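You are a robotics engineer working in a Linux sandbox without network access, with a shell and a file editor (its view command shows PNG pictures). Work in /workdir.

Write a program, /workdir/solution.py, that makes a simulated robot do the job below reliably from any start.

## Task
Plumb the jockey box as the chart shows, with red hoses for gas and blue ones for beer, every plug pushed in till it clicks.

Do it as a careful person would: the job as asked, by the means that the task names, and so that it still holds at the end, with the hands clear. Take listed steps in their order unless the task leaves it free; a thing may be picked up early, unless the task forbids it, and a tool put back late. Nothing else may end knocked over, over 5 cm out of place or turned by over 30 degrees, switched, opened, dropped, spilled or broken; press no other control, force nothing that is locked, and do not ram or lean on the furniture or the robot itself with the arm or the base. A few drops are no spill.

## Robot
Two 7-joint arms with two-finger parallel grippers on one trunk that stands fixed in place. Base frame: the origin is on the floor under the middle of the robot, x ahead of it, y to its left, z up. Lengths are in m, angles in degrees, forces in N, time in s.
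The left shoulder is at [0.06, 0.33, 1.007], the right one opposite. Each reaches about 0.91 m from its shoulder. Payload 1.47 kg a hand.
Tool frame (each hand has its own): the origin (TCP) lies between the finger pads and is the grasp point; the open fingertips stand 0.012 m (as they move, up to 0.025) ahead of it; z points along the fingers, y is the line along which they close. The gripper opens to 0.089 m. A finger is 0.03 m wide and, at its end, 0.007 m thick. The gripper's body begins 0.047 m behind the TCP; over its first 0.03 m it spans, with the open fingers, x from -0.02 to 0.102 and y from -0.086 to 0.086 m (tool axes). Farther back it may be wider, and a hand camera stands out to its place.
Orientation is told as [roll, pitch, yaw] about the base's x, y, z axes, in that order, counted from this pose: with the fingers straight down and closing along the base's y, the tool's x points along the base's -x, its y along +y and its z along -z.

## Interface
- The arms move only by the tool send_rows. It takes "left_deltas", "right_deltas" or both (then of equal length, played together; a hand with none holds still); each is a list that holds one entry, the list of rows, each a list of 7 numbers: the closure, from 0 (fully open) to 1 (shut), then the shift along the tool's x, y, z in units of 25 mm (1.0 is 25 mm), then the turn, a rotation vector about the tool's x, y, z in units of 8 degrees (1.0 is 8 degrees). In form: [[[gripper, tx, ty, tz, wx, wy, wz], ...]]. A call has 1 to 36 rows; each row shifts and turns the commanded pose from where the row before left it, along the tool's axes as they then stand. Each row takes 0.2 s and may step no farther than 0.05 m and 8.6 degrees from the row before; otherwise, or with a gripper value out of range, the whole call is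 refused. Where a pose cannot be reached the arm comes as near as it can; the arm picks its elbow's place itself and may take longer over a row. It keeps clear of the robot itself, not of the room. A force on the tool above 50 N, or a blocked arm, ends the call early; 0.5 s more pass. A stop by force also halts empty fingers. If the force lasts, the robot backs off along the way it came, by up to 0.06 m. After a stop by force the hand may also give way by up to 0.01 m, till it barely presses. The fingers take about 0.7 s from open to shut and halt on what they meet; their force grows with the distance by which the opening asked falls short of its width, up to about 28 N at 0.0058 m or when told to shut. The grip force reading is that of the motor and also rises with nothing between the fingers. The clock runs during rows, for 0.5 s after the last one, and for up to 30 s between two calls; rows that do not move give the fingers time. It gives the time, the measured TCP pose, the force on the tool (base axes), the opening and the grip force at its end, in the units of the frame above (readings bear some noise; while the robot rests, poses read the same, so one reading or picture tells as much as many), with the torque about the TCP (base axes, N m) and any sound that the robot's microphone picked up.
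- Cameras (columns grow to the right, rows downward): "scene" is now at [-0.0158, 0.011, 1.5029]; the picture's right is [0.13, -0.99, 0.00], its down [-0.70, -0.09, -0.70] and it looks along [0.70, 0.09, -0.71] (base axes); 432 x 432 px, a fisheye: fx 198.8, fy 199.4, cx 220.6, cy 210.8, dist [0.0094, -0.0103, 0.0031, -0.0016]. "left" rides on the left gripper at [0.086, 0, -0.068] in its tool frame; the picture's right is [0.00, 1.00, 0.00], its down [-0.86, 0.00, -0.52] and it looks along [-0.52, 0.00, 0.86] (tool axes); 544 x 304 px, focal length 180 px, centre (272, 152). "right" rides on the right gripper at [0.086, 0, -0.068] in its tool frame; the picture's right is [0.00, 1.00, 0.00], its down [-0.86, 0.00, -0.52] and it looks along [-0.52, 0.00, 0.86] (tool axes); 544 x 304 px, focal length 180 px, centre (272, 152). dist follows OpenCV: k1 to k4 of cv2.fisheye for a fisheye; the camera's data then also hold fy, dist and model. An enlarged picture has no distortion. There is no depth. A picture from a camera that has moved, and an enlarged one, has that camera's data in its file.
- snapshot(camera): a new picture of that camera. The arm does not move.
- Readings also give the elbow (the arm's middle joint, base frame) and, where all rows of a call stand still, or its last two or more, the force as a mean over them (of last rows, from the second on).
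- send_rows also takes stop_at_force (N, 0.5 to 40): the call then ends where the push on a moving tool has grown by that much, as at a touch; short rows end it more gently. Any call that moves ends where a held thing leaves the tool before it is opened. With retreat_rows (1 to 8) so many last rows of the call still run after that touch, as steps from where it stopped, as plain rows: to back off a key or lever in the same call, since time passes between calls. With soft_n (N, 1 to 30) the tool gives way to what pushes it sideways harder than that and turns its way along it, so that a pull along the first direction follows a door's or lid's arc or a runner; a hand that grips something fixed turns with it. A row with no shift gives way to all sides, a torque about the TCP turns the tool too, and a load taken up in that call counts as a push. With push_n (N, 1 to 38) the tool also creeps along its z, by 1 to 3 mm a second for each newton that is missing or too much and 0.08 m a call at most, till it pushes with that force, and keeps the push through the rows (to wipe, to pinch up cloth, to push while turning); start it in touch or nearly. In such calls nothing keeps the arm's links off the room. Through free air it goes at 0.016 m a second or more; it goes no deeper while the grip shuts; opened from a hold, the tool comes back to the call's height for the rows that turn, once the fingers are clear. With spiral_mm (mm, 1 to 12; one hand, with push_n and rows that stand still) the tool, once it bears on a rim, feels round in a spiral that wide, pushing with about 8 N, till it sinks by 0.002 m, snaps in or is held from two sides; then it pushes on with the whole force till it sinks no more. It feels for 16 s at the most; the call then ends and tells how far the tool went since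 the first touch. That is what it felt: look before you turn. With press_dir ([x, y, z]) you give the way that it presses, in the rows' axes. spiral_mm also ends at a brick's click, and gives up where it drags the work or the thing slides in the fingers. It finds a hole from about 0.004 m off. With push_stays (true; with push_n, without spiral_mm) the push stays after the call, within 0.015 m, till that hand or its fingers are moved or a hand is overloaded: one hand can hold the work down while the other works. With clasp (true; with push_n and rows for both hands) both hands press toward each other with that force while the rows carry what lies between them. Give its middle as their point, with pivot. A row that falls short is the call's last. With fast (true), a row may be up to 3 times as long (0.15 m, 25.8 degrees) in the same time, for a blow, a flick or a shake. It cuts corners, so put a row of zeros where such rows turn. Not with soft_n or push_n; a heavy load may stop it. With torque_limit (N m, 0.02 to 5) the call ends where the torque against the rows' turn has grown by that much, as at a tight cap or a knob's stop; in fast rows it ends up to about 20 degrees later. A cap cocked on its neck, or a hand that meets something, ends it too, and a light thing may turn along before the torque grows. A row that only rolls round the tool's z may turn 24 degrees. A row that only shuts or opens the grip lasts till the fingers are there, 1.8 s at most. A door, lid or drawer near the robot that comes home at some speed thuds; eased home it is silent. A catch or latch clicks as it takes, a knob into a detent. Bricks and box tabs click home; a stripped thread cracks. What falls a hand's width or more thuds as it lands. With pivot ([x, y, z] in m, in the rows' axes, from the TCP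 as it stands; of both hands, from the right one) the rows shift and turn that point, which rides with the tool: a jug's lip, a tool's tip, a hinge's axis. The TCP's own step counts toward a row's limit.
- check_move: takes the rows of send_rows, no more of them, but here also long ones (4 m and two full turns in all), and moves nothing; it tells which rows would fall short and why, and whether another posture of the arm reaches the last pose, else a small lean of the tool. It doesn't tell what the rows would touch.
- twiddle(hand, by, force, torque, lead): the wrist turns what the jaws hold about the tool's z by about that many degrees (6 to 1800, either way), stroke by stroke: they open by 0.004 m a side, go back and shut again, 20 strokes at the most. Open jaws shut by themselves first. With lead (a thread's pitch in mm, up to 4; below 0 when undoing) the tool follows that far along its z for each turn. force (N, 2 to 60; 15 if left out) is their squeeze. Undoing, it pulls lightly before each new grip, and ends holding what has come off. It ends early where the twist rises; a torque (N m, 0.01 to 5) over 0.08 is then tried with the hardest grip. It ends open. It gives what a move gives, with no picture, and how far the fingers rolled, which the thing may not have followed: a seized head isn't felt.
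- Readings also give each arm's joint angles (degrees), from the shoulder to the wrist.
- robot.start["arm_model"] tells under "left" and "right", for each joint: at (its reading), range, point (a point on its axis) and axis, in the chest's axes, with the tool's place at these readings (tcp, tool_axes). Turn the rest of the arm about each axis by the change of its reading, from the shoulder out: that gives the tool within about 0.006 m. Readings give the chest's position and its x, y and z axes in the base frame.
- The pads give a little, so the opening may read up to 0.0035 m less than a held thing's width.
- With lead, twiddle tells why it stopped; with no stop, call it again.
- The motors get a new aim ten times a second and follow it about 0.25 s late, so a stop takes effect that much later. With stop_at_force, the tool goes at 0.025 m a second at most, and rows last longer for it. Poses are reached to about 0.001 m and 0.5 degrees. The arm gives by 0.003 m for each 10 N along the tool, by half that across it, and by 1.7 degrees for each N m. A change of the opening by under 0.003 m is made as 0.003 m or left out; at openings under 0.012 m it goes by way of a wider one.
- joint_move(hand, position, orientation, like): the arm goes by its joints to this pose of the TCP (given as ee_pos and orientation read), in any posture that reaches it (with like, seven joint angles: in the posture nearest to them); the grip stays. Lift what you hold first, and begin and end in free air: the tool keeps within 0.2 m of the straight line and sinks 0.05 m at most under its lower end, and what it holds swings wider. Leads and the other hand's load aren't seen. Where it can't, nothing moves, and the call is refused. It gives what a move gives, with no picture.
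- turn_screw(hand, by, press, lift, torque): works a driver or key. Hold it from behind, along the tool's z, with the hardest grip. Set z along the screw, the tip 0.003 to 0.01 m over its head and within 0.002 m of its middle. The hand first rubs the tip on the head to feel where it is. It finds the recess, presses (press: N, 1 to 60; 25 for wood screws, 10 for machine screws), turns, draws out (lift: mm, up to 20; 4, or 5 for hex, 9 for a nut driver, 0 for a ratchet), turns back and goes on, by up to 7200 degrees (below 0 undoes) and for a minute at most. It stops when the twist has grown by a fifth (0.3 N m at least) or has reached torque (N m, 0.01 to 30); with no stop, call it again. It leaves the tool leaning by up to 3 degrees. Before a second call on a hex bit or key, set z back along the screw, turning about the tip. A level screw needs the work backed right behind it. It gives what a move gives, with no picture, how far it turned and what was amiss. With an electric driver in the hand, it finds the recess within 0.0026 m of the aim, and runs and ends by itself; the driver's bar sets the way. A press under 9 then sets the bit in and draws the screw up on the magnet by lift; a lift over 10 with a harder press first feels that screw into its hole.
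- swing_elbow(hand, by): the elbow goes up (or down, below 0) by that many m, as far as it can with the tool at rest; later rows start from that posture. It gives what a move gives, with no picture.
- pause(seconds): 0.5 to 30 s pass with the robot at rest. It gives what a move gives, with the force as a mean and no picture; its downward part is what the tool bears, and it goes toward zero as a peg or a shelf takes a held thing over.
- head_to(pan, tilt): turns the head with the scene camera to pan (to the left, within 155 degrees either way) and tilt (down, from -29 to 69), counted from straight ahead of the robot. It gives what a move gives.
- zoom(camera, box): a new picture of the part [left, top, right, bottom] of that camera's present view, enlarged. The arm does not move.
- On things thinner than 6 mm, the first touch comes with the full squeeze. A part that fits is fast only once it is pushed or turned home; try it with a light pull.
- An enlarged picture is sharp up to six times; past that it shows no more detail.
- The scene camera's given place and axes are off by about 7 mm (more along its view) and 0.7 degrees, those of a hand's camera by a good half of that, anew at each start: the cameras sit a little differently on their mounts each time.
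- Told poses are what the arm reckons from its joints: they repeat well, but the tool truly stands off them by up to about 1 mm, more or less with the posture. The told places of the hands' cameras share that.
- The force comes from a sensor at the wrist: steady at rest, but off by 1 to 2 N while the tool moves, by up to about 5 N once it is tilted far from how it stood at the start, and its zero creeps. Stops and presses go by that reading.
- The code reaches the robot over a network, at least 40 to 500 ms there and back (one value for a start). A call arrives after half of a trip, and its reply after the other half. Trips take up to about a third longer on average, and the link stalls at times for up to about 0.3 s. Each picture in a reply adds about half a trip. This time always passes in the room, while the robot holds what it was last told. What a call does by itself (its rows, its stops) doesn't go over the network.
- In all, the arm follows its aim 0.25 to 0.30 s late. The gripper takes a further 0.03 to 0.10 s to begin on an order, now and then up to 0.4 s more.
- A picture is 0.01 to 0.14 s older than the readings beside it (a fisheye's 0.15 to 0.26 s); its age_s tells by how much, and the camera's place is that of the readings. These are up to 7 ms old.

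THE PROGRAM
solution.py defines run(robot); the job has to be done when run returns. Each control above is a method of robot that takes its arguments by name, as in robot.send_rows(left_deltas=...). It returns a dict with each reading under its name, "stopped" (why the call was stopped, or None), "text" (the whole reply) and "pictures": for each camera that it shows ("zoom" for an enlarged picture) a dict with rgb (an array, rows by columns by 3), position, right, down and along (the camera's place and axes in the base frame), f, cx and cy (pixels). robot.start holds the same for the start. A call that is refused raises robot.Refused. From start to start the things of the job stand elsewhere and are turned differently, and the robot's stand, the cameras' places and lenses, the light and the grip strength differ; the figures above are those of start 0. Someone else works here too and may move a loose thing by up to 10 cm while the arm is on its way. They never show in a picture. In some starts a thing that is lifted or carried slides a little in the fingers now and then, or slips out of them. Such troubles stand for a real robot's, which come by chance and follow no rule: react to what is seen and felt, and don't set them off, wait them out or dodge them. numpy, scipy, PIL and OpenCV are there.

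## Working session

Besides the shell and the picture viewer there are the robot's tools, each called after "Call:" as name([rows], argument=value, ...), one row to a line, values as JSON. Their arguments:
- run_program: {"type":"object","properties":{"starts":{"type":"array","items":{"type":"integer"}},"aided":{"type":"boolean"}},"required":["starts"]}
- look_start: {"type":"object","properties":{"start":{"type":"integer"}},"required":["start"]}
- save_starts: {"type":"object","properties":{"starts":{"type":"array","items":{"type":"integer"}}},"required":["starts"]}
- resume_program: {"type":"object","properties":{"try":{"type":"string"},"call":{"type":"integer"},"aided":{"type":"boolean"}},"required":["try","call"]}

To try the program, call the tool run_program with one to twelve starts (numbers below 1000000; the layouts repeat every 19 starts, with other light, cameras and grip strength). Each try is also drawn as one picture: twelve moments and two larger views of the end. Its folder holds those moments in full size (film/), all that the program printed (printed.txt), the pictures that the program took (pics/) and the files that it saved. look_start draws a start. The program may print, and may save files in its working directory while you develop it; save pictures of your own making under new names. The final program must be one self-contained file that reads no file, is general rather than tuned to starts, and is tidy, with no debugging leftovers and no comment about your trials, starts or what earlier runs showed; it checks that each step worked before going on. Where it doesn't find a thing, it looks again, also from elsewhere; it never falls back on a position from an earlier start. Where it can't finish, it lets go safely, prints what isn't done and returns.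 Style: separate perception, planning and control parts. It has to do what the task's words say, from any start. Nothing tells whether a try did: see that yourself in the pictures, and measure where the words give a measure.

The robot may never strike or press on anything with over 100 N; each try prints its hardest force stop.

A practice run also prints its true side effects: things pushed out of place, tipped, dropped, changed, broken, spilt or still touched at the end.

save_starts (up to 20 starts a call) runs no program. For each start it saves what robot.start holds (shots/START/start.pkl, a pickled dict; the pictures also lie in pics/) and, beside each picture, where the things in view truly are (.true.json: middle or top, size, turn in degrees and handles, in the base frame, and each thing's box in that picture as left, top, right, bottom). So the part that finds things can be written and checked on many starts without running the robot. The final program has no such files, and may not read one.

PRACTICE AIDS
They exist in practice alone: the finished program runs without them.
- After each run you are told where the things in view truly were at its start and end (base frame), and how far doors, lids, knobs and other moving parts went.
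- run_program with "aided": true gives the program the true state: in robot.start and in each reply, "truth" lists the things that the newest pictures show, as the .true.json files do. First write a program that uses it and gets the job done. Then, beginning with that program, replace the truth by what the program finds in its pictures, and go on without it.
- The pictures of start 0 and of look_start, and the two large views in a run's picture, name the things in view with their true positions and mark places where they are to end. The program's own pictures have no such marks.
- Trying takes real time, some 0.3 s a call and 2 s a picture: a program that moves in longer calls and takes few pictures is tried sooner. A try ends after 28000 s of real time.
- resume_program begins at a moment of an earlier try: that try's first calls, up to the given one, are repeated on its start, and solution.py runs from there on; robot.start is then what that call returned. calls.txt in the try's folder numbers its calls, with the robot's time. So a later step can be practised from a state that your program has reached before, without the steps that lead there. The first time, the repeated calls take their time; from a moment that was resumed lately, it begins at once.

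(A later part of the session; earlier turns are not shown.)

```bash
cd /workdir && cat src/2*.py src/3*.py
```

```text
# ---- Hoses ---------------------------------------------------------------------------

@dataclass(eq=False)
class Socket:
    fixture: Fixture
    index: int
    filled: bool = False

    @property
    def point(self):
        return self.fixture.points[self.index]

    @property
    def colour(self):
        return self.fixture.colours[self.index]

    @property
    def drink(self):
        return self.fixture.drinks[self.index]

    @property
    def on_keg(self):
        return self.fixture.kind == "keg"

    def at(self, distance):
        return self.point + distance * self.fixture.inward

    def __str__(self):
        return f"the {self.colour} {self.drink} socket of the {self.fixture.kind}"


@dataclass(eq=False)
class Hose:
    """A traced hose; an end is a Plug, a filled Socket or None where it runs out of sight.

    Its burdens say how much of each other unfinished hose would come up with it.
    """
    colour: str
    ends: tuple
    path: np.ndarray
    burdens: dict = field(default_factory=dict)

    @property
    def anchor(self):
        return next((end for end in self.ends if isinstance(end, Socket)), None)

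    @property
    def spots(self):
        """Points all along the hose and its plugs."""
        return np.vstack([self.path] + [end.at(run) for end in self.ends if end for run in np.arange(FERRULE_END, 0.005, 0.003)])

    def other(self, end):
        return self.ends[1] if end is self.ends[0] else self.ends[0]

    def hidden(self, end):
        """How much of the hose lies out of sight at this end."""
        return 0.0 if end else max(HOSE_LENGTH - arc_lengths(self.path)[-1], 0)

    def path_from(self, end):
        return self.path if end is self.ends[0] else self.path[::-1]

    def track(self, end):
        """Places (x, y, z, yaw) that the plug at this end passes if the hose is drawn away along its own course."""
        path = self.path_from(end)[::10]
        first = end.at(HOLD_DISTANCE) if end else path[0] + (min(self.hidden(end), 0.06) + 0.02) * unit(path[0] - path[1])
        points = resampled(np.vstack([first, path]), 0.01)
        outward = -np.gradient(points, axis=0)
        return np.column_stack([points, np.arctan2(outward[:, 1], outward[:, 0])])


def centre_lines(rgb, level):
    """Points on the middle lines of the tubes in a colour map, with their directions."""
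    shaded = level * rgb.max(-1) / max(np.percentile(rgb.max(-1)[level > 0.5], 70), 1)
    dx, dy, dxx, dxy, dyy = (ndimage.gaussian_filter(shaded, 2.2, order=order)
                             for order in ((0, 1), (1, 0), (0, 2), (1, 1), (2, 0)))
    rows, columns = np.nonzero(level > 0.5)
    dx, dy, dxx, dxy, dyy = (d[rows, columns] for d in (dx, dy, dxx, dxy, dyy))
    along = 0.5 * np.arctan2(2 * dxy, dxx - dyy)
    bulge = np.hypot((dxx - dyy) / 2, dxy) - (dxx + dyy) / 2
    across = np.column_stack([-np.sin(along), np.cos(along)])
    shift = (dx * across[:, 0] + dy * across[:, 1]) / np.maximum(bulge, 1e-6)
    crest = (bulge > 0.015) & (np.abs(shift) < 0.75) & (np.abs(dxx + dyy) < 1.5 * bulge)
    points = (np.column_stack([columns, rows]) + shift[:, None] * across)[crest]
    tree, free, kept = cKDTree(points), np.ones(len(points), bool), []
    for i in np.argsort(-bulge[crest]):
        if free[i]:
            kept.append(i)
            free[tree.query_ball_point(points[i], 2.5)] = False
    return points[kept], along[crest][kept]


class Tracer:
    """Finds the smoothest ways along the hoses of one colour in a top view of 1 mm a pixel."""

    def __init__(self, top, table, colour, covered, ends):
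        self.top, self.table, self.colour, self.ends = top, table, colour, ends
        level = colour_map(top.rgb, colour)
        bodies = np.zeros(level.shape, np.uint8)
        for end in ends:
            line = np.round(top.project([end.at(-0.004), end.at(BODY_END + 0.004)])).astype(int)
            cv2.line(bodies, tuple(line[0]), tuple(line[1]), 1, 19)
        points, angles = centre_lines(top.rgb, level * (1 - bodies))
        self.count = len(points)
        roots = np.array([top.project(end.at(FERRULE_END)) for end in ends])
        outward = np.array([bearing(top.project(end.at(FERRULE_END - 0.01)) - root) for end, root in zip(ends, roots)])
        self.points = np.vstack([points, points, roots, roots])
        angles = np.r_[angles, angles + np.pi, outward, outward + np.pi]
        passable = np.maximum(level, 0.9 * np.maximum(covered, bodies))
        self.links, self.costs = self.link(angles, cv2.dilate(passable, np.ones((2, 2))))
        self.unexplained = np.full(len(self.points), np.inf)

    def link(self, angles, passable):
        """Join points that a hose could run through one after the other; bends and gaps cost."""
        pairs = cKDTree(self.points).query_pairs(190, output_type="ndarray")
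        start, stop = np.vstack([pairs, pairs[:, ::-1]]).T
        chord = self.points[stop] - self.points[start]
        length, direction = np.linalg.norm(chord, axis=1), np.arctan2(chord[:, 1], chord[:, 0])
        first, last = wrap(angles[start] - direction), wrap(angles[stop] - direction)
        good = (length > 5) & (np.abs(first) < 0.7) & (np.abs(last) < 0.7)
        start, stop, chord, length, first, last = (a[good] for a in (start, stop, chord, length, first, last))
        steps = np.linspace(0.03, 0.97, 20)[:, None]
        gap = 1 - sample(passable, self.points[start][:, None] + steps * chord[:, None]).mean(1)
        costs = (40 * (first ** 2 + first * last + last ** 2) / length + 0.3 * gap * length
                 + 0.002 * length + 0.03 * np.maximum(length - 16, 0))
        good = gap * length < 40
        return np.array([start[good], stop[good]]), costs[good]

    def search(self, first, taken):
        """The cost of the best way from an end to each point, and the point before it on that way."""
        size = len(self.points)
        span = np.linalg.norm(np.subtract(*self.points[self.links]), axis=1)
        graph = sparse.csr_matrix((self.costs + 0.05 * span * taken[self.links[1]], self.links), (size, size))
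        return csgraph.dijkstra(graph, indices=2 * self.count + first, return_predecessors=True)

    def way(self, node, before):
        nodes = [node]
        while before[nodes[-1]] >= 0:
            nodes.append(before[nodes[-1]])
        return resampled(self.points[nodes[::-1]], 2)

    def trace(self, first, second, taken):
        """The way from one end to another (or as far as it goes), avoiding points already taken."""
        costs, before = self.search(first, taken)
        if second is None:
            run = np.zeros(len(costs))
            for node in np.argsort(costs)[1:np.isfinite(costs).sum()]:
                run[node] = run[before[node]] + np.linalg.norm(self.points[node] - self.points[before[node]])
            node = int(np.argmax(np.where(run < 1000 * HOSE_LENGTH, 0.05 * run - costs, -np.inf)))
        else:
            node = 2 * self.count + len(self.ends) + second
        return costs[node], self.way(node, before)

    def finished(self, panel, keg):
        """The course of a finished hose; later ways keep off it."""
        costs, before = self.search(self.ends.index(panel), self.unexplained < 3)
        away = np.linalg.norm(self.points - self.top.project(keg.at(-0.07)), axis=1)
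        pixels = self.way(int(np.argmin(costs + 0.12 * away)), before)
        self.unexplained = np.minimum(self.unexplained, cKDTree(pixels).query(self.points)[0])
        return hanging_course(self.top, pixels, panel, keg, self.table)

    def hose(self, first, second, pixels):
        """Lift a way into space: a hose comes down to the table some way from a socket."""
        ends = (self.ends[first], None if second is None else self.ends[second])
        run, heights = arc_lengths(pixels) / 1000, np.full(len(pixels), self.table + HOSE_RADIUS)
        for end, distance in zip(ends, (run, run[-1] - run)):
            if isinstance(end, Socket):
                heights += (end.point[2] - self.table) * (1 + np.cos(np.pi * ramp(distance, 0, 0.16))) / 2
        rays = self.top.ray(pixels)
        return Hose(self.colour, ends, self.top.position + rays * ((heights - self.top.position[2]) / rays[:, 2])[:, None])

    def explain(self, pairs, whole):
        """Trace these pairs of ends; the cost says how badly they explain the picture."""
        distance, total, hoses = self.unexplained, 0.0, []
        for first, second in pairs:
            cost, pixels = self.trace(first, second, distance < 3)
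            hose = self.hose(first, second, pixels)
            excess = arc_lengths(hose.path)[-1] - HOSE_LENGTH
            if second is None:
                total += 6 - 20 * min(excess, 0)
            else:
                spread = 0.008 + 0.008 * sum(isinstance(end, Socket) for end in hose.ends)
                total += 3 * np.log1p((excess / spread) ** 2 / 2) + 30 * abs(excess)
            total += min(cost, 60)
            distance = np.minimum(distance, cKDTree(pixels).query(self.points)[0])
            hoses.append(hose)
        return total + whole * 0.15 * np.sum(distance[:self.count] > 6), hoses

    def unfinished(self, ends, count):
        """The `count` hoses that best join up these ends."""
        results = [self.explain(order, count == 2)
                   for pairs in pairings([self.ends.index(end) for end in ends], count)
                   if not any(second is not None and isinstance(self.ends[first], Socket) and isinstance(self.ends[second], Socket)
                              for first, second in pairs)
                   for order in itertools.permutations(pairs)]
        return min(results, key=lambda result: result[0])[1] if results else []


def hanging_course(top, pixels, panel, keg, table):
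    """The course of a hose that hangs by its weight between two sockets and shows along these pixels."""
    link, floor = 0.025, table + HOSE_RADIUS
    first, last = ([socket.at(FERRULE_END + run) for run in (link, 0)] for socket in (panel, keg))
    seen = resampled(pixels, 20)
    outermost = top.at_height(pixels[min(90, len(pixels) - 1)], floor + 0.08)
    guess = np.array([first[1], outermost, (outermost + keg.at(-0.17)) / 2, keg.at(-0.09), last[1]])
    guess = resampled(guess, arc_lengths(guess)[-1] / (HOSE_LENGTH / link - 0.5))

    def errors(inner):
        nodes = np.vstack([first, inner.reshape(-1, 3), last[::-1]])
        line, heights = top.project(nodes[1:-1]), nodes[:, 2] - floor
        steps, offsets = np.diff(line, axis=0), seen[:, None] - line[:-1]
        share = np.clip(np.sum(offsets * steps, -1) / (np.sum(steps ** 2, -1) + 1e-9), 0, 1)
        misses = np.linalg.norm(offsets - share[..., None] * steps, axis=-1).min(1)
        return np.concatenate([50 * (np.linalg.norm(np.diff(nodes, axis=0), axis=1) - link), 9 * np.diff(nodes, 2, axis=0).ravel(),
                               np.sqrt(link * (np.abs(heights) + 0.01)), 10 * np.minimum(heights, 0), 0.005 * misses])

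    inner = optimize.least_squares(errors, guess[1:-1].ravel(), max_nfev=120).x
    return resampled(np.vstack([first[1], inner.reshape(-1, 3), last[1]]), 0.004)


def pairings(ends, hoses):
    """All ways to share these ends out among at most so many hoses."""
    if not ends:
        yield []
    elif hoses:
        for mate in ends[1:] + [None]:
            for rest in pairings([end for end in ends[1:] if end != mate], hoses - 1):
                yield [(ends[0], mate)] + rest


def crossings(first, second):
    """Where two paths cross, as pairs of indices."""
    distances, nearest = cKDTree(second[:, :2]).query(first[:, :2])
    sides = np.sign(np.cross(np.gradient(second, axis=0)[nearest], first - second[nearest])[:, 2])
    return [(i, nearest[i]) for i in np.flatnonzero((sides[:-1] != sides[1:]) & (distances[:-1] < 0.004))]


def interruption(top, hose, index):
    """How much a hose's looks change about this point of its path; the upper of two runs on evenly."""
    pixels = top.project(hose.path[max(index - 7, 0):index + 8])
    corner = np.maximum(pixels.min(0).astype(int) - 12, 0)
    patch, pixels = top.rgb[corner[1]:corner[1] + 60, corner[0]:corner[0] + 60], pixels - corner
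    layers = list(np.log(channels(patch))) + [colour_map(patch, hose.colour)]
    run = np.linspace(-1, 1, len(pixels))[:, None, None]
    across = unit(pixels[-1] - pixels[0])[::-1] * [-1, 1]
    scores = []
    for tilt, bow in itertools.product(np.linspace(-2, 2, 5), repeat=2):
        points = pixels[:, None] + across * (tilt * run + bow * (0.5 - run ** 2) + np.arange(-2.5, 3)[:, None])
        values = np.array([sample(layer, points) for layer in layers])
        scores.append(values[:3].std(1).mean() + 0.2 * (1 - values[3].mean()))
    return min(scores)


def weigh_burdens(top, hoses):
    """Charge each hose with those that cross over it; one that ends nearby would just slide off."""
    for pair in itertools.combinations(hoses, 2):
        for indices in crossings(pair[0].path, pair[1].path):
            (upper, index), (lower, _) = sorted(zip(pair, indices), key=lambda part: interruption(top, *part))
            run = arc_lengths(upper.path)
            lower.burdens[upper] = lower.burdens.get(upper, 0) + ramp(min(run[index], run[-1] - run[index]), -0.03, 0.22)


@dataclass
class Survey:
    """Loose plugs, unfinished hoses, points on the finished ones and every spot that a hose covers."""
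    plugs: list
    hoses: list
    strands: np.ndarray
    clutter: np.ndarray

    def hose_of(self, end):
        return next((hose for hose in self.hoses if any(end is other for other in hose.ends)), None)


def blank_out(top, points, radius):
    """A mask of the top view that covers what stands at these points."""
    mask = np.zeros(top.rgb.shape[:2], np.uint8)
    for point in points:
        scale = top.f / (top.position[2] - point[2])
        cv2.circle(mask, tuple(np.round(top.project(point)).astype(int)), int(radius * scale), 1, -1)
    return mask


def survey_table(top, bench):
    """Read the loose plugs and the hoses from a top view of the whole table."""
    table, rgb = bench.table, top.rgb.copy()
    rgb[blank_out(top, [socket.point for socket in bench.sockets], RING_RADIUS + 0.003) > 0] = 0
    rgb[blank_out(top, [socket.at(-0.02) for socket in bench.sockets if socket.filled], 0.012) > 0] = 0
    top = View(rgb, top.position, top.axes, top.f, top.centre)
    masks = {}
    for colour in COLOURS:
        mask = (colour_map(rgb, colour) > 0.5).astype(np.uint8)
        masks[colour] = mask & ~cv2.dilate(cv2.morphologyEx(mask, cv2.MORPH_OPEN, np.ones((40, 40))), np.ones((31, 31)))
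        rgb[mask > masks[colour]] = 0
    hidden = blank_out(top, [np.r_[keg.middle[:2], table + rise] for keg in bench.kegs for rise in (0, 0.05, 0.1)], KEG_RADIUS)
    plugs, hoses, strands = [], [], NOTHING
    for colour, other in zip(COLOURS, COLOURS[::-1]):
        panels = [socket for socket in bench.sockets if socket.filled and socket.colour == colour and not socket.on_keg]
        done = [panel for panel in panels if bench.keg_socket(panel).filled]
        loose = [plug for plug in find_plugs(top, table, colour, bench.colour)
                 if plug.score > 0.76 and all(np.linalg.norm(plug.at(BODY_END / 2) - top.at_height(top.project(socket.at(-0.02)), table)) > 0.025
                                              for socket in bench.sockets if socket.filled)][:4 - len(panels) - len(done)]
        if not panels + loose:
            continue
        tracer = Tracer(top, table, colour, np.maximum(hidden, cv2.dilate(masks[other], np.ones((5, 5)))), panels + loose)
        strands = np.vstack([strands] + [tracer.finished(panel, bench.keg_socket(panel)) for panel in done])
        hoses += tracer.unfinished([end for end in tracer.ends if end not in done], 2 - len(done))
        plugs += loose
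    weigh_burdens(top, hoses)
    spots = np.argwhere((masks["red"] | masks["blue"])[::2, ::2])[:, ::-1] * 2
    spots = spots[cKDTree(top.project(strands)).query(spots)[0] > 11]
    return Survey(plugs, hoses, strands, np.vstack([top.at_height(spots, table + HOSE_RADIUS), strands]))

@dataclass
class Bench:
    """The table, what stands on it, and the poses at which a step has come to nothing."""
    table: float
    fixtures: list
    colour: np.ndarray = None
    outline: np.ndarray = None
    sockets: list = field(default_factory=list)
    misses: list = field(default_factory=list)

    @property
    def kegs(self):
        return [fixture for fixture in self.fixtures if fixture.kind == "keg"]

    def inside(self, points):
        """How far these points lie within the table's edge."""
        normals = unit(np.roll(self.outline, -1, 0) - self.outline)[:, ::-1] * [-1, 1]
        normals *= np.sign(np.sum((self.outline.mean(0) - self.outline) * normals, 1))[:, None]
        return np.min(np.sum((np.asarray(points)[..., None, :2] - self.outline) * normals, -1), -1)

    def lean_of(self, keg):
        """The angle by which a keg is tipped, going by how high its top is."""
        return max(keg.middle[2] - self.table - KINDS["keg"][2], 0) / KEG_RADIUS

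    def missed(self, pose):
        """How often a step at about this pose has come to nothing."""
        return sum(np.linalg.norm(miss[:3] - pose[:3]) < 0.012 and abs(miss[3] - pose[3]) < 0.4 and abs(miss[5] - pose[5]) < 0.25
                   for miss in self.misses)

    def keg_socket(self, socket):
        """The socket that the chart joins to this one of the regulator or the box."""
        return next(other for other in self.sockets
                    if other.on_keg and (other.colour, other.drink) == (socket.colour, socket.drink))


def table_view(views, table):
    return top_view(views, table + BODY_RADIUS, (0.05, 1.0), (-0.85, 0.85), 0.001)


def follow_fixtures(top, bench):
    """Set the fixtures to where their free sockets show now, if they have been moved."""
    rings = find_rings(top)
    for fixture in bench.fixtures:
        free = [socket.index for socket in bench.sockets if socket.fixture is fixture and not socket.filled]
        others = top.project([socket.point for socket in bench.sockets if socket.fixture is not fixture or socket.filled])
        strays = [ring for ring in rings if np.linalg.norm(others - ring.pixel, axis=1).min() > 20]
        pixels = match_rings(top, strays, fixture, free, 0.13) if free else None
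        if pixels is not None:
            shifts = top.at_height(pixels, fixture.middle[2]) - fixture.points[free]
            note("   follow", fixture.kind, (shifts[:, :2] * 1000).round(1).tolist()) if np.abs(shifts).max() > 0.002 else 0  #DEV
            if np.linalg.norm(shifts, axis=1).max() > 0.005:
                fixture.points = fixture.points + shifts


def close_up(view, point, step, half=0.06):
    """A top view of what lies round a point at its height, from a hand's camera."""
    return top_view([view], point[2], (point[0] - half, point[0] + half), (point[1] - half, point[1] + half), step)


def plug_near(view, point, yaw, colour, bench):
    """The plug that lies about here, in a picture from close by; None if there is none."""
    plugs = find_plugs(close_up(view, point, 0.0005), point[2] - BODY_RADIUS, colour, bench.colour)
    return next((plug for plug in plugs if plug.score > 0.72 and plug.axis @ heading(yaw) > 0.9
                 and np.linalg.norm(plug.at(HOLD_DISTANCE) - point) < 0.015), None)


def hose_near(view, point, yaw, colour):
    """The point and the bearing of the hose that runs about here, in a picture from close by."""
    top = close_up(view, point, 0.001)
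    level = colour_map(top.rgb, colour)
    if level.max() <= 0.5:
        return None
    pixels, angles = centre_lines(top.rgb, level)
    points, turns = top.at_height(pixels, point[2]), wrap(2 * (-angles - np.pi / 2 - yaw)) / 2
    misfits = np.linalg.norm(points - point, axis=1) / 0.015 + np.abs(turns) / 0.8
    if not len(points) or misfits.min() > 1.3:
        return None
    near = (np.linalg.norm(points - points[misfits.argmin()], axis=1) < 0.007) & (np.abs(turns - turns[misfits.argmin()]) < 0.3)
    return points[near].mean(0), yaw + turns[near].mean()
```

```bash
cd /workdir && cat src/4*.py
```

```text
# ======================================================================================
# Planning
# ======================================================================================
# A pose is (x, y, z, yaw, pitch, roll) of the point between a hand's fingertips. At pitch 0
# the fingers point down and the camera is behind them, seen along the yaw. A plug is held
# across the fingers with its tip pointing away from the camera. The hand leans back from
# the plug, most of all for the tall box, to keep the gripper's body off the panel, and it
# rolls about the plug where something stands close beside it.

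HOLD_POINT = np.array([0.0, 0.0, 0.0213])
LEANS = {"regulator": np.radians([16, 25]), "box": np.radians([24]), "keg": np.radians([16])}
BLOCKED = 0.3
# A finished hose from its panel on: (share of the way across to the keg, share of its bow, height).
ARCH = np.array([(0, 0.2, 0.055), (0.05, 0.6, 0.04), (0.25, 0.9, 0.04), (0.55, 1, 0.07), (0.8, 0.82, 0.15), (0.93, 0.4, 0.24)])
FINGERS_DOWN = np.diag([-1.0, 1.0, -1.0])


def pose_at(point, yaw, pitch=0.0, roll=0.0):
    return np.r_[point, yaw, pitch, roll]


def moved(pose, shift):
    return pose + np.r_[shift, 0, 0, 0]


def axes_at(yaw, pitch, roll=0.0):
    return Rotation.from_euler("yxz", np.stack(np.broadcast_arrays(pitch, roll, yaw), -1)).as_matrix()


def tool_of(pose):
    """The TCP and the tool's axes for a pose, or for many."""
    axes = axes_at(*pose[..., 3:].T) @ FINGERS_DOWN
    return pose[..., :3] - axes @ HOLD_POINT, axes


def plug_axes(pose, socket):
    """The directions (along, left, up) of a plug that a hand at this pose holds before a socket."""
    return axes_at(pose[3], np.pi / 2 * socket.on_keg, pose[5])


def rising(pose):
    """The way up out of a grasp, for each metre of height: straight, or along fingers that are rolled."""
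    return UP + np.tan(pose[5]) * heading(pose[3] - np.pi / 2)


def through(start, waypoints, step=0.035, twist=0.125):
    """Poses (or pairs of them) in even steps from `start` through the waypoints."""
    poses = []
    for stop in waypoints:
        change = stop - start
        sizes = np.linalg.norm(change.reshape(-1, 2, 3), axis=-1) / [step, twist]
        count = max(1, int(np.ceil(sizes.max())))
        poses += [start + change * number / count for number in range(1, count + 1)]
        start = stop
    return np.array(poses)


def shoulder_of(hand):
    return np.array([0.06, 0.33 * SIDE[hand], 1.007])


def stretch(point, hand):
    """How far a point lies from this hand's shoulder, seen from above."""
    return np.linalg.norm(np.asarray(point)[..., :2] - shoulder_of(hand)[:2], axis=-1)


def extension(pose, hand):
    """How far the wrist is from the shoulder at this pose; the arm is straight at 0.65."""
    tcp, axes = tool_of(pose)
    x, y, z = (tcp - shoulder_of(hand)) @ axes
    return float(np.hypot(np.hypot(x, y) - 0.076, z - 0.247))


def park_pose(hand):
    """Where a hand waits, out of the head camera's way."""
    return pose_at([0.20, 0.55 * SIDE[hand], 1.13], SIDE[hand] * np.pi / 4)


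def fingertip_drop(pose, opening):
    """How far the lowest corner of a fingertip is below the point between the fingertips."""
    return 0.003 * np.cos(pose[4]) + 0.015 * abs(np.sin(pose[4])) + (opening / 2 + 0.007) * abs(np.sin(pose[5]))


@dataclass
class Grip:
    """How a plug sits in a hand: the lean, and its tip's place (along, left, up) from the fingers."""
    lean: float
    tip: np.ndarray

    @classmethod
    def at(cls, pose, height):
        """The grip on a lying plug when the hand is at this pose, so high over the table."""
        return cls(-pose[4], np.array([STEM_END - HOLD_DISTANCE, 0.0, BODY_RADIUS - height]))

    @property
    def middle(self):
        """The place of the middle of the plug's body."""
        return self.tip - [STEM_END - BODY_END / 2, 0, 0]

    def slipped(self, shift, tilt):
        """The grip after the plug has shifted and tilted about its middle."""
        return Grip(self.lean + tilt, (self.middle + shift) @ turn([0, tilt, 0]) + self.tip - self.middle)

    def pose_before(self, socket, like, gap):
        """The pose with the plug's tip this far before a socket, turned about the plug `like` another."""
        pose = pose_at(socket.at(-gap), like[3], np.pi / 2 * socket.on_keg - self.lean, like[5])
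        return moved(pose, -plug_axes(pose, socket) @ self.tip)


# ---- Room for the hand ---------------------------------------------------------------

def hand_shape(opening):
    """The hand as balls (x, y, z, radius) in the tool's frame."""
    return np.array([(x, side * y, z, radius) for side in (1, -1) for x, y, z, radius in [
        (0, opening / 2, 0.012, 0.014), (0, opening / 2 + 0.005, -0.012, 0.015), (0, 0.038 + 0.36 * opening, -0.044, 0.016),
        (0, 0.024, -0.078, 0.027), (0, 0.024, -0.11, 0.027), (0, 0.024, -0.14, 0.027),
        (-0.04, 0.01, -0.088, 0.017), (-0.04, 0.01, -0.125, 0.017),
        (0, 0.012, -0.18, 0.04), (0, 0, -0.23, 0.042), (0, 0, -0.28, 0.05),
        (0.088, 0, -0.072, 0.02), (0.05, 0, -0.11, 0.016)]])


def distance_to_fixtures(points, bench):
    """How far these points are from the kegs, the regulator, the box and the plugs in them."""
    def outside(*excess):
        return np.linalg.norm(np.maximum(excess, 0), axis=0) + np.minimum(np.max(excess, axis=0), 0)

    height, distances = points[..., 2] - bench.table, []
    for fixture in bench.fixtures:
        offset = points - fixture.middle
        if fixture.kind == "keg":
            away = np.linalg.norm(offset[..., :2], axis=-1)
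            distances += [outside(away - KEG_RADIUS, height - 0.115), outside(away - 0.06, offset[..., 2])]
        for front, rear, width, top in BLOCKS.get(fixture.kind, ()):
            distances.append(outside(np.abs(offset @ fixture.back - (front + rear) / 2) - (rear - front) / 2,
                                     np.abs(offset @ np.cross(fixture.back, UP)) - width / 2, height - top))
    for socket in bench.sockets:
        if socket.filled:
            distances += [np.linalg.norm(points - socket.at(-run), axis=-1) - 0.009 for run in (0.01, 0.025, 0.04)]
    return np.min(distances, axis=0)


def hand_balls(poses, opening):
    """The middles of the hand's balls at each of these poses, and their radii."""
    (tcps, axes), shape = tool_of(np.atleast_2d(poses)), hand_shape(opening)
    return tcps[:, None] + np.einsum("nij,bj->nbi", axes, shape[:, :3]), shape[:, 3]


def clearance(poses, bench, opening=0.02):
    """The least distance of the hand from the fixtures at each of these poses."""
    middles, radii = hand_balls(poses, opening)
    return (distance_to_fixtures(middles, bench) - radii).min(1)


def way_is_clear(waypoints, bench, margin=0.004, loaded=False, opening=0.02):
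    poses = np.vstack([waypoints[0], through(waypoints[0], waypoints[1:], step=0.012)])
    tips = poses[3:, :3] + 0.033 * axes_at(poses[3:, 3], poses[3:, 4] + LEANS["keg"][0])[..., 0]
    if loaded and distance_to_fixtures(tips, bench).min(initial=1) < 0.004:
        return False
    return clearance(poses, bench, opening).min() > margin


def keeps_off(waypoints, strands):
    """Whether the hand goes this way with no more than a brush against the finished hoses."""
    middles, radii = hand_balls(through(waypoints[0], waypoints[1:], step=0.008), 0.02)
    return np.all(cKDTree(strands).query(middles)[0] > 0.6 * radii + 0.002)


def room_along(points, yaws, runs, things):
    """How near, seen from above, these things come to spots so far ahead of each of the points."""
    tree = cKDTree(things[:, :2])
    return np.min([tree.query((points + run * heading(yaws))[..., :2])[0] for run in runs], axis=0)


def overhang(points, yaws, strands, bench):
    """How much the finished hoses, which arch over the table, are in the way of a hand at these points.

    From BLOCKED on, one could get between the fingers; less is for those that the hand would push aside.
    """
    high = strands[strands[:, 2] > bench.table + 0.05]
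    return (20 * np.maximum(0.045 - room_along(points, yaws, (0.01, -0.02), strands), 0)
            + 3 * np.maximum(0.05 - room_along(points, yaws, (-0.06, -0.09, -0.12), high), 0))


def hindrance(points, yaws, strands, bench):
    """How much the finished hoses hang over plugs at these points or cut them off from the robot."""
    way_out = room_along(points, np.full(np.shape(yaws), np.pi), np.arange(0.03, 0.25, 0.04), strands)
    return np.minimum(overhang(points, yaws, strands, bench) + BLOCKED * ramp(way_out, 0.065, 0.035), 0.6)


def expected_course(panel, bench):
    """About how the hose from this socket to its keg will arch; the nearer the keg, the further it bows out."""
    keg, back = bench.keg_socket(panel).at(FERRULE_END), panel.fixture.back
    left = np.cross(UP, back)
    span = (keg - panel.point) @ left
    shares, bows, heights = ARCH.T[..., None]
    nodes = (panel.point + shares * span * left - bows * (0.27 - 0.25 * abs(span)) * back) * [1, 1, 0] + (bench.table + heights) * UP
    return resampled(np.vstack([nodes, keg]), 0.004)


def finger_room(point, axis, clutter):
    """How far from a grasp's middle line the nearest thing lies that a finger could land on."""
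    offset = (clutter - point)[:, :2]
    along, across = offset @ axis[:2], np.abs(offset @ np.cross(UP, axis)[:2])
    return float(np.min(across[np.abs(along) < 0.018], initial=0.05))
```

```bash
cd /workdir && cat src/5*.py
```

```text
# ---- Taking hold ---------------------------------------------------------------------

CRUISE_HEIGHT = 0.32
HOVER_HEIGHT = 0.05
CARRY_HEIGHT = 0.22
LOOK_GAP = 0.04
TAUT = 0.57
PLUG_OPENINGS = (0.032, 0.027, 0.023)
HOSE_OPENINGS = (0.026, 0.018)
# How a hand may stand over what it takes: (turn from the way that the plug points, lean, roll).
FOR_SOCKET = {kind: [(0, lean, roll) for lean in leans for roll in (0, -0.16, 0.16)] for kind, leans in LEANS.items()}
FOR_PLUG_SHIFT = [(flip, 0.17 * (not roll), roll) for flip in (0, np.pi) for roll in (0, -0.16, 0.16, -0.3, 0.3, -0.42, 0.42)]
FOR_HOSE_SHIFT = [(flip, 0, roll) for flip in (0, np.pi) for roll in (0, -0.2, 0.2)]


@dataclass(eq=False)
class Grasp:
    """A way to take a plug, or (with no plug) to take its hose `behind` the plug."""
    hand: str
    colour: str
    pose: np.ndarray
    flip: float
    opening: float
    plug: Plug = None
    behind: float = 0.0
    cost: float = 0.0
    approach: list = None

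    @property
    def lead(self):
        """How far ahead of the fingers the hose follows where they point."""
        return min(self.behind, 0.13)

    @property
    def hover(self):
        return moved(self.pose, HOVER_HEIGHT * rising(self.pose))

    @property
    def grip(self):
        return Grip.at(self.pose, fingertip_drop(self.pose, self.opening))


def can_face(yaw, hand):
    """Whether the hand's wrist may be able to take this yaw."""
    return -60 < SIDE[hand] * np.degrees(yaw) < 320


def aloft(pose, hand, bench):
    """The pose above this one from which the hand travels, drawn in where the arm is short."""
    shoulder = shoulder_of(hand)[:2]
    reach = np.clip(stretch(pose, hand), 0.26, 0.55)
    return pose_at(np.r_[shoulder + reach * unit(pose[:2] - shoulder), bench.table + CRUISE_HEIGHT], pose[3], -0.15)


def has_approach(grasp, bench):
    """Find a way from the waiting place to just over a grasp; False if the hand has no room there."""
    if grasp.approach is None:
        top = aloft(grasp.pose, grasp.hand, bench)
        ways = ([moved(top, [-back, 0, 0]), moved(grasp.hover, [-back / 3, 0, 0.04]), grasp.hover] for back in (0, 0.05, 0.1))
        grasp.approach = next((way for way in ways if way_is_clear([park_pose(grasp.hand)] + way + [grasp.pose], bench,
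                                                                   opening=grasp.opening)), [])
    return bool(grasp.approach)


def grasps_at(point, axis, openings, others, stances, hands, survey, bench, **what):
    """The ways for these hands to close their fingers round what lies at this point along this axis."""
    room = finger_room(point, axis, others)
    widest = next((opening for opening in openings if opening / 2 + 0.008 < room), None)
    if widest is None or bench.inside(point) < 0.012:
        return
    for hand, (flip, lean, roll), turns in itertools.product(hands, stances, (-1, 0, 1)):
        pose = pose_at(point, bearing(axis) + flip + 2 * np.pi * turns, -lean, roll)
        misses = bench.missed(pose)
        if not can_face(pose[3], hand) or misses > 1 or extension(pose, hand) > 0.63 or stretch(point, hand) < 0.17:
            continue
        opening, hindered = min(widest, openings[1]) if roll else widest, overhang(point, pose[3], survey.strands, bench)
        if hindered < BLOCKED and clearance(pose, bench, opening)[0] > 0.004:
            yield Grasp(hand, pose=pose, flip=flip, opening=opening, **what,
                        cost=8 * (openings[0] - opening) + 0.6 * abs(roll) + 0.5 * abs(lean - stances[0][1]) * (not roll) + hindered
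                        + 0.1 * misses + max(stretch(point, hand) - 0.5, 0) + 0.03 * abs(SIDE[hand] * pose[3] - np.pi / 2))


def clutter_round(plug, survey):
    """All that lies on the table but the plug itself."""
    offset = survey.clutter - plug.face
    along, across = offset @ plug.axis, offset @ np.cross(UP, plug.axis)
    own = (np.abs(across) < 0.016) & (along > BODY_END - 0.012) & (along < 0.012)
    others = [other.at(run) for other in survey.plugs if other is not plug for run in np.arange(BODY_END, STEM_END, 0.003)]
    paths = [hose.path for hose in survey.hoses if hose is not survey.hose_of(plug)]
    return np.vstack([survey.clutter[~own], np.reshape(others, (-1, 3))] + paths)


def clutter_beside(hose, survey):
    """All that lies on the table but this hose and its plugs."""
    own = hose.spots
    widths = np.where(np.arange(len(own)) < len(hose.path), 0.008, 0.016)
    distances, nearest = cKDTree(own[:, :2]).query(survey.clutter[:, :2])
    return np.vstack([survey.clutter[distances > widths[nearest]]] + [other.path for other in survey.hoses if other is not hose])


def plug_grasps(plug, stances, survey, bench, hands=HANDS):
    """The ways to take a plug straight from the table, the best first."""
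    if not isinstance(plug, Plug):
        return []
    grasps = grasps_at(plug.at(HOLD_DISTANCE), plug.axis, PLUG_OPENINGS, clutter_round(plug, survey), stances, hands,
                       survey, bench, colour=plug.colour, plug=plug)
    return sorted((grasp for grasp in grasps if has_approach(grasp, bench)), key=lambda grasp: grasp.cost)


def hose_grasps(hose, end, farthest, survey, bench, hands):
    """The ways to take a hose near one end."""
    path, others = hose.path_from(end), clutter_beside(hose, survey)
    run = arc_lengths(path)
    for distance in np.arange(0.025, min(run[-1] - 0.02, farthest - hose.hidden(end)), 0.015):
        ahead, point, back = (path[np.searchsorted(run, distance + shift)] for shift in (-0.015, 0, 0.015))
        behind = distance + hose.hidden(end) + HOLD_DISTANCE - FERRULE_END
        for grasp in grasps_at(point, heading(bearing(ahead - back)), HOSE_OPENINGS, others, FOR_HOSE_SHIFT, hands,
                               survey, bench, colour=hose.colour, behind=behind):
            grasp.cost += 0.15 + 1.5 * behind
            yield grasp


# ---- Carrying ------------------------------------------------------------------------

@dataclass(eq=False)
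class Errand:
    """One hand's part of a plan: take hold, lift (in step with the other hand, if that has a
    part too), and carry to a socket or to a place on the table."""
    grasp: Grasp
    lift: list
    carry: list
    socket: Socket = None
    tipping: "Tipping" = None

    @property
    def waypoints(self):
        end = [self.grasp.grip.pose_before(self.socket, self.carry[-1], -STEM_END - 0.008)] if self.socket else []
        return self.grasp.approach + [self.grasp.pose] + self.lift + self.carry + end


def lifted(grasp, rise, back):
    """The pose to which a hand rises from a grasp, drawing back along the hose and coming upright."""
    away = min(2 * rise, 0.1) * (rising(grasp.pose) - UP) - back * heading(grasp.pose[3] + grasp.flip)
    return pose_at(grasp.pose[:3] + rise * UP + away, *grasp.pose[3:5])


def has_room_at(socket, grip, like, hand, bench):
    way = [grip.pose_before(socket, like, gap) for gap in (LOOK_GAP, -STEM_END)]
    return extension(way[1], hand) < 0.615 and way_is_clear(way, bench)


def ways_to_panel(start, grip, hand, socket, bench):
    """Ways to a socket of the regulator or the box, the plainest first."""
    for roll in sorted(np.linspace(-0.9, 0.9, 13), key=abs):
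        like = pose_at(socket.point, bearing(socket.fixture.back), 0, roll)
        if abs(like[3] - start[3]) < np.radians(280) and has_room_at(socket, grip, like, hand, bench):
            staged = moved(grip.pose_before(socket, like, LOOK_GAP + 0.025), 0.02 * UP)
            for share, back in ((0.7, 0.02), (0.7, 0.07), (0.2, 0.07), (0.2, 0.14)):
                middle = moved(start + share * (staged - start), [-back, 0, 0.02])
                yield [middle, staged, grip.pose_before(socket, like, LOOK_GAP)]


def ways_to_keg(start, grip, hand, socket, bench):
    """Ways to a socket on a keg; the hand tips over while it points across, where the wrist turns freely."""
    for angle in (120, 105, 135, 90, 150, 160, 170, 75, 185):
        like = pose_at(socket.point, SIDE[hand] * np.radians(angle))
        if has_room_at(socket, grip, like, hand, bench):
            over = grip.pose_before(socket, like, LOOK_GAP)
            for back in (0.08, 0.15):
                middle = pose_at(over[:3] + [-back, 0, 0.03], SIDE[hand] * np.radians(min(angle, 120)), 0.75 * over[4])
                yield [middle, moved(over, [-0.02, 0, 0.03]), over]


def way_to(socket, start, grip, hand, bench, tether=None):
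    """The best clear way to a socket that leaves slack in a hose tied at `tether`; None if there is none."""
    ways = (ways_to_keg if socket.on_keg else ways_to_panel)(start, grip, hand, socket, bench)
    if bench.misses:
        ways = sorted(ways, key=lambda way: bench.missed(way[-1]))
    return next((way for way in ways if is_slack([start] + way, tether) and way_is_clear([start] + way, bench, loaded=True)), None)


def is_slack(way, tether):
    if tether is None:
        return True
    spans = [np.linalg.norm(pose[:3] - tether) for pose in way]
    return max(spans) <= max(spans[0], TAUT)


def tether_of(hose):
    return hose.anchor and hose.anchor.at(FERRULE_END)


def lifting_ways(hose, grasps, sockets, survey, bench):
    """Ways on which both hands raise a hose, round the front of any that arch over it, and bring it before its sockets."""
    side, (panel, keg) = SIDE[grasps[1].hand], (socket.point for socket in sockets)
    waiting = np.array([keg[0] - 0.19, panel[1] + side * min(side * (keg[1] - panel[1]) + 0.1, 0.42), bench.table + CARRY_HEIGHT])
    ends = [pose_at(point, SIDE[grasp.hand] * np.pi / 2, grasp.pose[4])
            for grasp, point in zip(grasps, (waiting - [0, 0.5 * side, 0], waiting))]
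    firsts = [lifted(grasp, 0.05, 0.015) for grasp in grasps]
    middle = np.mean(firsts, 0)[:3]

    def stage(span, front, height):
        share = min(span / np.linalg.norm(firsts[0][:3] - firsts[1][:3]), 1)
        points = [middle + share * (first[:3] - middle) for first in firsts]
        return [pose_at([max(min(point[0], front), 0.22), point[1], bench.table + height], *first[3:5])
                for point, first in zip(points, firsts)]

    routes = [[stage(0.56, max(first[0] for first in firsts) - back, CARRY_HEIGHT)] for back in (0.0, 0.04, 0.08)]
    front = survey.strands[:, 0].min(initial=np.inf) - 0.05
    if front < hose.path[:, 0].max():
        routes.insert(0, [stage(0.63, front, 0.15), stage(0.58, front, CARRY_HEIGHT + 0.08)])
    for route in routes:
        ways = [list(way) for way in zip(firsts, *route, ends)]
        if all(way_is_clear([grasp.pose] + way, bench, loaded=True) and keeps_off([grasp.pose] + way, survey.strands)
               for grasp, way in zip(grasps, ways)):
            yield ways


def two_handed_plans(hose, panel, survey, bench):
    """Plans that take a hose by both its plugs and connect it, first at the panel, then at the keg."""
    sockets = (panel, bench.keg_socket(panel))
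    hands = HANDS[::-1] if sockets[1].point[1] > panel.point[1] else HANDS
    if not all(isinstance(end, Plug) for end in hose.ends):
        return
    plugs = sorted(hose.ends, key=lambda plug: SIDE[hands[1]] * plug.face[1])
    if abs(plugs[0].face[1] - plugs[1].face[1]) < 0.26:
        return
    choices = [plug_grasps(plug, FOR_SOCKET[socket.fixture.kind], survey, bench, [hand])
               for plug, socket, hand in zip(plugs, sockets, hands)]
    for grasps in sorted(itertools.product(*choices), key=lambda pair: pair[0].cost + pair[1].cost):
        for lifts in itertools.islice(lifting_ways(hose, grasps, sockets, survey, bench), 2):
            carries = [way_to(socket, lift[-1], grasp.grip, grasp.hand, bench, tether) for grasp, lift, socket, tether
                       in zip(grasps, lifts, sockets, (lifts[1][-1][:3], panel.at(FERRULE_END)))]
            if all(carries):
                yield [Errand(*parts) for parts in zip(grasps, lifts, carries, sockets)]


def one_handed_plans(hose, end, socket, survey, bench):
    """Plans that take one plug and push it into this socket."""
    for grasp in plug_grasps(end, FOR_SOCKET[socket.fixture.kind], survey, bench):
        lift = lifted(grasp, 0.12 if socket.on_keg else 0.06, 0.025)
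        way = way_to(socket, lift, grasp.grip, grasp.hand, bench, tether_of(hose))
        if way and way_is_clear([grasp.pose, lift], bench) and keeps_off([grasp.pose, lift, way[0]], survey.strands):
            yield [Errand(grasp, [lift], way, socket)]


# ---- Moving a plug to a better place -------------------------------------------------

def taker_of(hose, end, bench):
    """The hand that is to bring this end of a hose to its socket."""
    path = hose.path_from(end)
    point = bench.keg_socket(hose.anchor).point if hose.anchor else path[0]
    return HANDS[int(point[1] < path[-1, 1])]


def taking_costs(places, hand, others, strands, bench):
    """How hard it would be for this hand to take a plug in each of these places (x, y, z, yaw)."""
    points, yaws = np.column_stack([places[:, :2], np.full(len(places), bench.table + BODY_RADIUS)]), places[:, 3]
    reach, inside = stretch(points, hand), bench.inside(points)
    poses = np.column_stack([points, yaws, np.full(len(yaws), -LEANS["box"][0]), np.zeros(len(yaws))])
    free, room = clearance(poses, bench, PLUG_OPENINGS[0]), room_along(points, yaws, (-0.02, 0, 0.02), others)
    return (3 * np.maximum(reach - 0.55, 0) + 3 * np.maximum(0.24 - reach, 0) + BLOCKED * ramp(free, 0.025, -0.005)
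            + BLOCKED * ramp(room, 0.038, 0.015) + 2 * np.maximum(0.07 - inside, 0) + BLOCKED * ramp(inside, 0.03, 0.0)
            + hindrance(points, yaws, strands, bench)
            + np.maximum(np.abs(wrap(SIDE[hand] * yaws - np.radians(100))) - np.radians(90), 0))


def resting_costs(hand, tether, others, strands, bench):
    """Places (x, y, z, yaw) in which a plug could be left for this hand, and how hard it would be to take there."""
    grid = np.array(list(itertools.product(np.arange(0.22, 0.72, 0.015), np.arange(-0.66, 0.67, 0.02), [bench.table + BODY_RADIUS])))
    grid = grid[(distance_to_fixtures(grid, bench) > 0.05) & (bench.inside(grid) > 0.035) & (stretch(grid, hand) < 0.62)]
    if tether is not None:
        grid = grid[np.linalg.norm(grid - tether, axis=1) < TAUT - 0.02]
    yaws = SIDE[hand] * np.radians(np.arange(10, 195, 20))
    places = np.column_stack([np.repeat(grid, len(yaws), 0), np.tile(yaws, len(grid))])
    places = places[bench.inside(places[:, :3] - 0.16 * heading(places[:, 3])) > 0.025]
    return places, taking_costs(places, hand, others, strands, bench)


def trailing_costs(hose, end, others, strands, bench):
    """How far the hose may be drawn along its own course, and how hard the plug at this end is to take then."""
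    track = hose.track(end)
    return arc_lengths(track[:, :2]), taking_costs(track, taker_of(hose, end, bench), others, strands, bench)


def moving_costs(grasp, start, path, places):
    """For laying the plug of a hose that runs along `path` in each of these places: the hand's poses,
    their costs, and by how much the rest of the hose is drawn along.

    A hose stays as it was laid if it was pulled there; pushed back along itself, it bulges and springs.
    """
    run, axes = arc_lengths(path), heading(places[:, 3])
    holds, turns = places[:, :3] - grasp.lead * axes, wrap(places[:, 3] + grasp.flip - start[3])
    travel = np.linalg.norm((holds - start[:3])[:, :2], axis=1)
    roots = path[np.minimum(np.searchsorted(run, grasp.behind + 0.3 + travel), len(path) - 1)]
    drawn = np.linalg.norm(holds - roots, axis=1) - np.linalg.norm(start[:3] - roots, axis=1)
    poses = np.column_stack([holds, start[3] + turns, np.full(len(holds), grasp.pose[4]), np.zeros(len(holds))])
    bend = 1 - np.sum(unit(holds - roots) * axes, 1)
    costs = (0.6 * travel + 0.05 * np.abs(turns) + 1.5 * bend + 3 * np.maximum(-drawn - 0.01, 0)
             + 2 * np.maximum(stretch(holds, grasp.hand) - 0.6, 0))
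    return poses, np.where(bend < 0.3, costs, 1 + costs), drawn


def ways_down(grasp, start, height, poses, tether, bench):
    """Clear ways from `start` to these poses; the last stretch lays the dangling end out."""
    for pose in poses:
        way = [moved(pose, height * UP + 0.3 * grasp.lead * heading(pose[3] + grasp.flip)), moved(pose, 0.012 * UP)]
        if (can_face(pose[3], grasp.hand) and bench.inside(pose) > 0.02 and is_slack([start] + way, tether)
                and way_is_clear([start] + way, bench, loaded=True, opening=grasp.opening)):
            yield way


def ways_aside(grasp, start, anchor, survey, bench):
    """Ways to lay down a held plug whose hose is plugged in at `anchor`, the best first."""
    tether = anchor.at(FERRULE_END)
    others = clutter_beside(survey.hose_of(grasp.plug), survey)
    places, resting = resting_costs(grasp.hand, tether, others, survey.strands, bench)
    poses, costs, _ = moving_costs(grasp, start, np.linspace(start[:3], tether, 100), places)
    return itertools.islice(ways_down(grasp, start, 0.06, poses[np.argsort(costs + 3 * resting)[:200]], tether, bench), 10)


@dataclass
class Wish:
    """What a shift is to do: move the `stuck` end of a hose by `least` or more, and make its plugs easier to take
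    by `gain` once the `strands` are there. The hose is taken within `farthest` of one of the `handles` (its ends)."""
    hose: Hose
    stuck: Plug
    strands: np.ndarray
    handles: list = None
    hands: tuple = HANDS
    least: float = 0.04
    gain: float = 0.1
    farthest: float = 0.14


def shifts_by(end, wish, survey, bench):
    """Costs, grasps near this end and poses to lay them down at that fulfil a wish."""
    hose, others = wish.hose, clutter_beside(wish.hose, survey)
    grasps = (plug_grasps(end, FOR_PLUG_SHIFT, survey, bench, wish.hands)
              + list(hose_grasps(hose, end, wish.farthest, survey, bench, wish.hands)))
    trails = {some: trailing_costs(hose, some, others, wish.strands, bench) for some in hose.ends if not isinstance(some, Socket)}
    before = sum(max(costs[0], BLOCKED * (some is wish.stuck)) for some, (_, costs) in trails.items())
    places, resting = resting_costs(taker_of(hose, end, bench), tether_of(hose), others, wish.strands, bench)
    for grasp in sorted(grasps, key=lambda grasp: grasp.cost)[:30]:
        poses, effort, drawn = moving_costs(grasp, grasp.pose, hose.path_from(end), places)
        after = resting + (0 if hose.anchor else np.interp(drawn, *trails[hose.other(end)]))
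        moved_by = np.linalg.norm(poses[:, :2] - grasp.pose[:2], axis=1) - 0.2 * grasp.behind if end is wish.stuck else drawn
        good = (moved_by > wish.least) & (after < before - wish.gain) & ((drawn > -0.04) & (effort < 1) | bool(hose.anchor))
        costs = np.where(good, 3 * after + effort + grasp.cost, np.inf)
        yield from ((costs[i], grasp, poses[i]) for i in np.argsort(costs)[:4] if good[i])


def shifting_plans(wish, survey, bench):
    """Plans that fulfil a wish, the best first."""
    handles = wish.handles or [end for end in wish.hose.ends if not isinstance(end, Socket)]
    for _, grasp, pose in sorted((shift for end in handles for shift in shifts_by(end, wish, survey, bench)), key=lambda shift: shift[0]):
        rise = 0.04 + 0.5 * grasp.lead
        lift = lifted(grasp, rise, 0.005 + 0.1 * grasp.lead)
        if has_approach(grasp, bench) and way_is_clear([grasp.pose, lift], bench):
            for way in ways_down(grasp, lift, rise, [pose], tether_of(wish.hose), bench):
                if keeps_off([grasp.pose, lift] + way, survey.strands):
                    yield [Errand(grasp, [lift], way)]


# ---- A hose under a keg --------------------------------------------------------------

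@dataclass
class Tipping:
    """How a hand takes a keg by the block on its top, and the arc from upright on which it tips it back."""
    hand: str
    keg: Fixture
    approach: list
    arc: list
    back: list
    upright: np.ndarray

    @property
    def waypoints(self):
        return self.approach + self.back + self.arc[:1]


def tipping_of(keg, rim_distance, bench):
    """Tip a keg till a plug can pass under it, so far from the point of the rim that it stands on."""
    hand, lean = HANDS[int(keg.middle[1] < 0)], bench.lean_of(keg)
    hinge = np.cross(UP, keg.back)
    pivot = keg.middle + turn(lean * hinge) @ (KEG_RADIUS * keg.back - KINDS["keg"][2] * UP)
    grip = (KEG_BLOCK_OFFSET - KEG_RADIUS) * keg.back + (KINDS["keg"][2] - 0.01) * UP

    def holding(angle):
        return pose_at(pivot + turn(angle * hinge) @ grip, bearing(keg.back) + SIDE[hand] * np.pi / 2, 0.6, SIDE[hand] * angle)

    angles = np.linspace(0, np.arcsin(min(0.026 / rim_distance, 0.35)), 8)
    over = moved(holding(lean), 0.06 * UP)
    return Tipping(hand, keg, [aloft(over, hand, bench), over, holding(lean)], [holding(angle) for angle in angles],
                   [holding(angle) for angle in angles if angle > lean], pivot + (keg.points - pivot) @ turn(lean * hinge))


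def keg_on(hose, bench):
    """The keg that stands on a hose, if any."""
    return next((keg for keg in bench.kegs if np.linalg.norm((hose.path - keg.middle)[:, :2], axis=1).min()
                 < KEG_RADIUS - 0.006 + min(0.5 * bench.lean_of(keg), 0.012)), None)


def unpinning_plans(hose, keg, survey, bench):
    """Plans in which one hand tips a keg and the other draws the hose out from under it."""
    stuck = min(hose.ends, key=lambda end: np.linalg.norm(hose.path_from(end)[0] - keg.middle))
    path = hose.path_from(stuck)
    away = np.linalg.norm((path - keg.middle)[:, :2], axis=1)
    tipping = tipping_of(keg, KEG_RADIUS + (keg.middle - path[away.argmin()]) @ keg.back, bench)
    least = arc_lengths(path)[away < KEG_RADIUS + 0.02][-1] + hose.hidden(stuck) + STEM_END - FERRULE_END
    wish = Wish(hose, stuck, survey.strands, [hose.other(stuck)], set(HANDS) - {tipping.hand}, least, gain=-1, farthest=0.3)
    return ([replace(errand, tipping=tipping)] for errand, in shifting_plans(wish, survey, bench))


# ---- What to do next -----------------------------------------------------------------

@dataclass
class Turn:
    """A hose's turn to be connected: its socket on a panel, the arches that there will be, and the hoses left for later."""
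    hose: Hose
    panel: Socket
    strands: np.ndarray
    later: list

    def difficulty(self, bench):
        hose, others = self.hose, np.vstack([NOTHING] + [other.spots for other in self.later])
        return (sum(taking_costs(hose.track(end)[:1], taker_of(hose, end, bench), others, self.strands, bench)[0] + 0.15 * (not end)
                    for end in hose.ends)
                + sum(hose.burdens.get(other, 0) for other in self.later)
                + 1.5 * max(hose.path[:, 0].mean() - self.strands[:, 0].min(initial=np.inf), 0))


def span_of(panel, bench):
    return np.linalg.norm(bench.keg_socket(panel).point - panel.point)


def orders(hoses, panels, strands, bench):
    """For each way to begin, the cost and the turns of the easiest order in which to connect these hoses; the best first.

    Of each colour the long connection should come first, as the short one bows out over more of the table.
    """
    found = []
    for hose, panel in itertools.product(hoses, panels):
        if hose.colour == panel.colour:
            first = Turn(hose, panel, strands, [other for other in hoses if other is not hose])
            rest = orders(first.later, [other for other in panels if other is not panel],
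                          np.vstack([strands, expected_course(panel, bench)]), bench)
            cost, turns = rest[0] if rest else (0, [])
            cost += 0.6 * any(span_of(other, bench) > span_of(panel, bench) for other in panels if other.colour == panel.colour)
            found.append((first.difficulty(bench) + cost, [first] + turns))
    return sorted(found, key=lambda order: order[0])


def is_hindered(hose, end, strands, bench):
    place = hose.track(end)[0]
    return hindrance(place[:3], place[3], strands, bench) > 0.2


def can_take(hose, end, kind, survey, bench):
    return bool(plug_grasps(end, FOR_SOCKET[kind], survey, bench, [taker_of(hose, end, bench)]))


def urgent_plans(hose, survey, bench):
    """Plans for a hose that hangs over the table's edge, lies under a keg or is plugged in at one end only."""
    if hose.anchor:
        end = hose.other(hose.anchor)
        yield one_handed_plans(hose, end, bench.keg_socket(hose.anchor), survey, bench)
        yield shifting_plans(Wish(hose, end, survey.strands, farthest=0.3), survey, bench)
        return
    for end in hose.ends:
        if bench.inside(hose.track(end)[:30, :2]).min() < -0.025:
            yield shifting_plans(Wish(hose, end, survey.strands, [end], farthest=0.3), survey, bench)
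    keg = keg_on(hose, bench)
    if keg:
        yield unpinning_plans(hose, keg, survey, bench)


def turn_plans(turns, survey, bench, tidy):
    """Plans that connect the first hose of an order, and before them those that make ready for that."""
    hose, panel = turns[0].hose, turns[0].panel
    for end in hose.ends:
        if not can_take(hose, end, panel.fixture.kind, survey, bench) or is_hindered(hose, end, survey.strands, bench):
            if tidy:
                yield shifting_plans(Wish(hose, end, survey.strands), survey, bench)
    if next(two_handed_plans(hose, panel, survey, bench), None):
        for later in turns[1:] * tidy:
            yield from (shifting_plans(Wish(later.hose, end, later.strands), survey, bench) for end in later.hose.ends
                        if is_hindered(later.hose, end, expected_course(panel, bench), bench))
        yield two_handed_plans(hose, panel, survey, bench)


def sorts_of_plans(survey, bench, tidy):
    """Plans by their sorts, the best first.

    A finished hose arches over the table, so the plugs of the others are brought out from close by the
    fixtures first, and each time from where the next arch is going to be. Without `tidy` that is left out.
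    """
    for hose in survey.hoses:
        yield from urgent_plans(hose, survey, bench)
    loose = [hose for hose in survey.hoses if not hose.anchor and not keg_on(hose, bench)]
    panels = [socket for socket in bench.sockets if not socket.on_keg and not socket.filled]
    ranked = [turns for _, turns in orders(loose, panels, survey.strands, bench)]
    best, bare = ranked[0] if ranked else [], Survey([], [], NOTHING, NOTHING)
    for some in best * tidy:
        yield from (shifting_plans(Wish(some.hose, end, some.strands), survey, bench) for end in some.hose.ends
                    if end and not can_take(some.hose, end, "box", bare, bench))
    for turns in ranked:
        yield from turn_plans(turns, survey, bench, tidy)
    for gain, some in itertools.product((0.1, -0.15), best):
        yield from (shifting_plans(Wish(some.hose, end, survey.strands, gain=gain, farthest=0.36), survey, bench)
                    for end in some.hose.ends if not can_take(some.hose, end, some.panel.fixture.kind, survey, bench)
                    or is_hindered(some.hose, end, survey.strands, bench))
    for turns in ranked:
        yield from (one_handed_plans(turns[0].hose, end, turns[0].panel, survey, bench) for end in turns[0].hose.ends)


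def plans(survey, bench, tidy=True):
    """Every plan worth trying, the best first; the last ones chance pushing a finished hose aside."""
    for seen in [survey] + [replace(survey, strands=NOTHING)] * bool(len(survey.strands)):
        for sort in sorts_of_plans(seen, bench, tidy):
            yield from itertools.islice(sort, 10)
```

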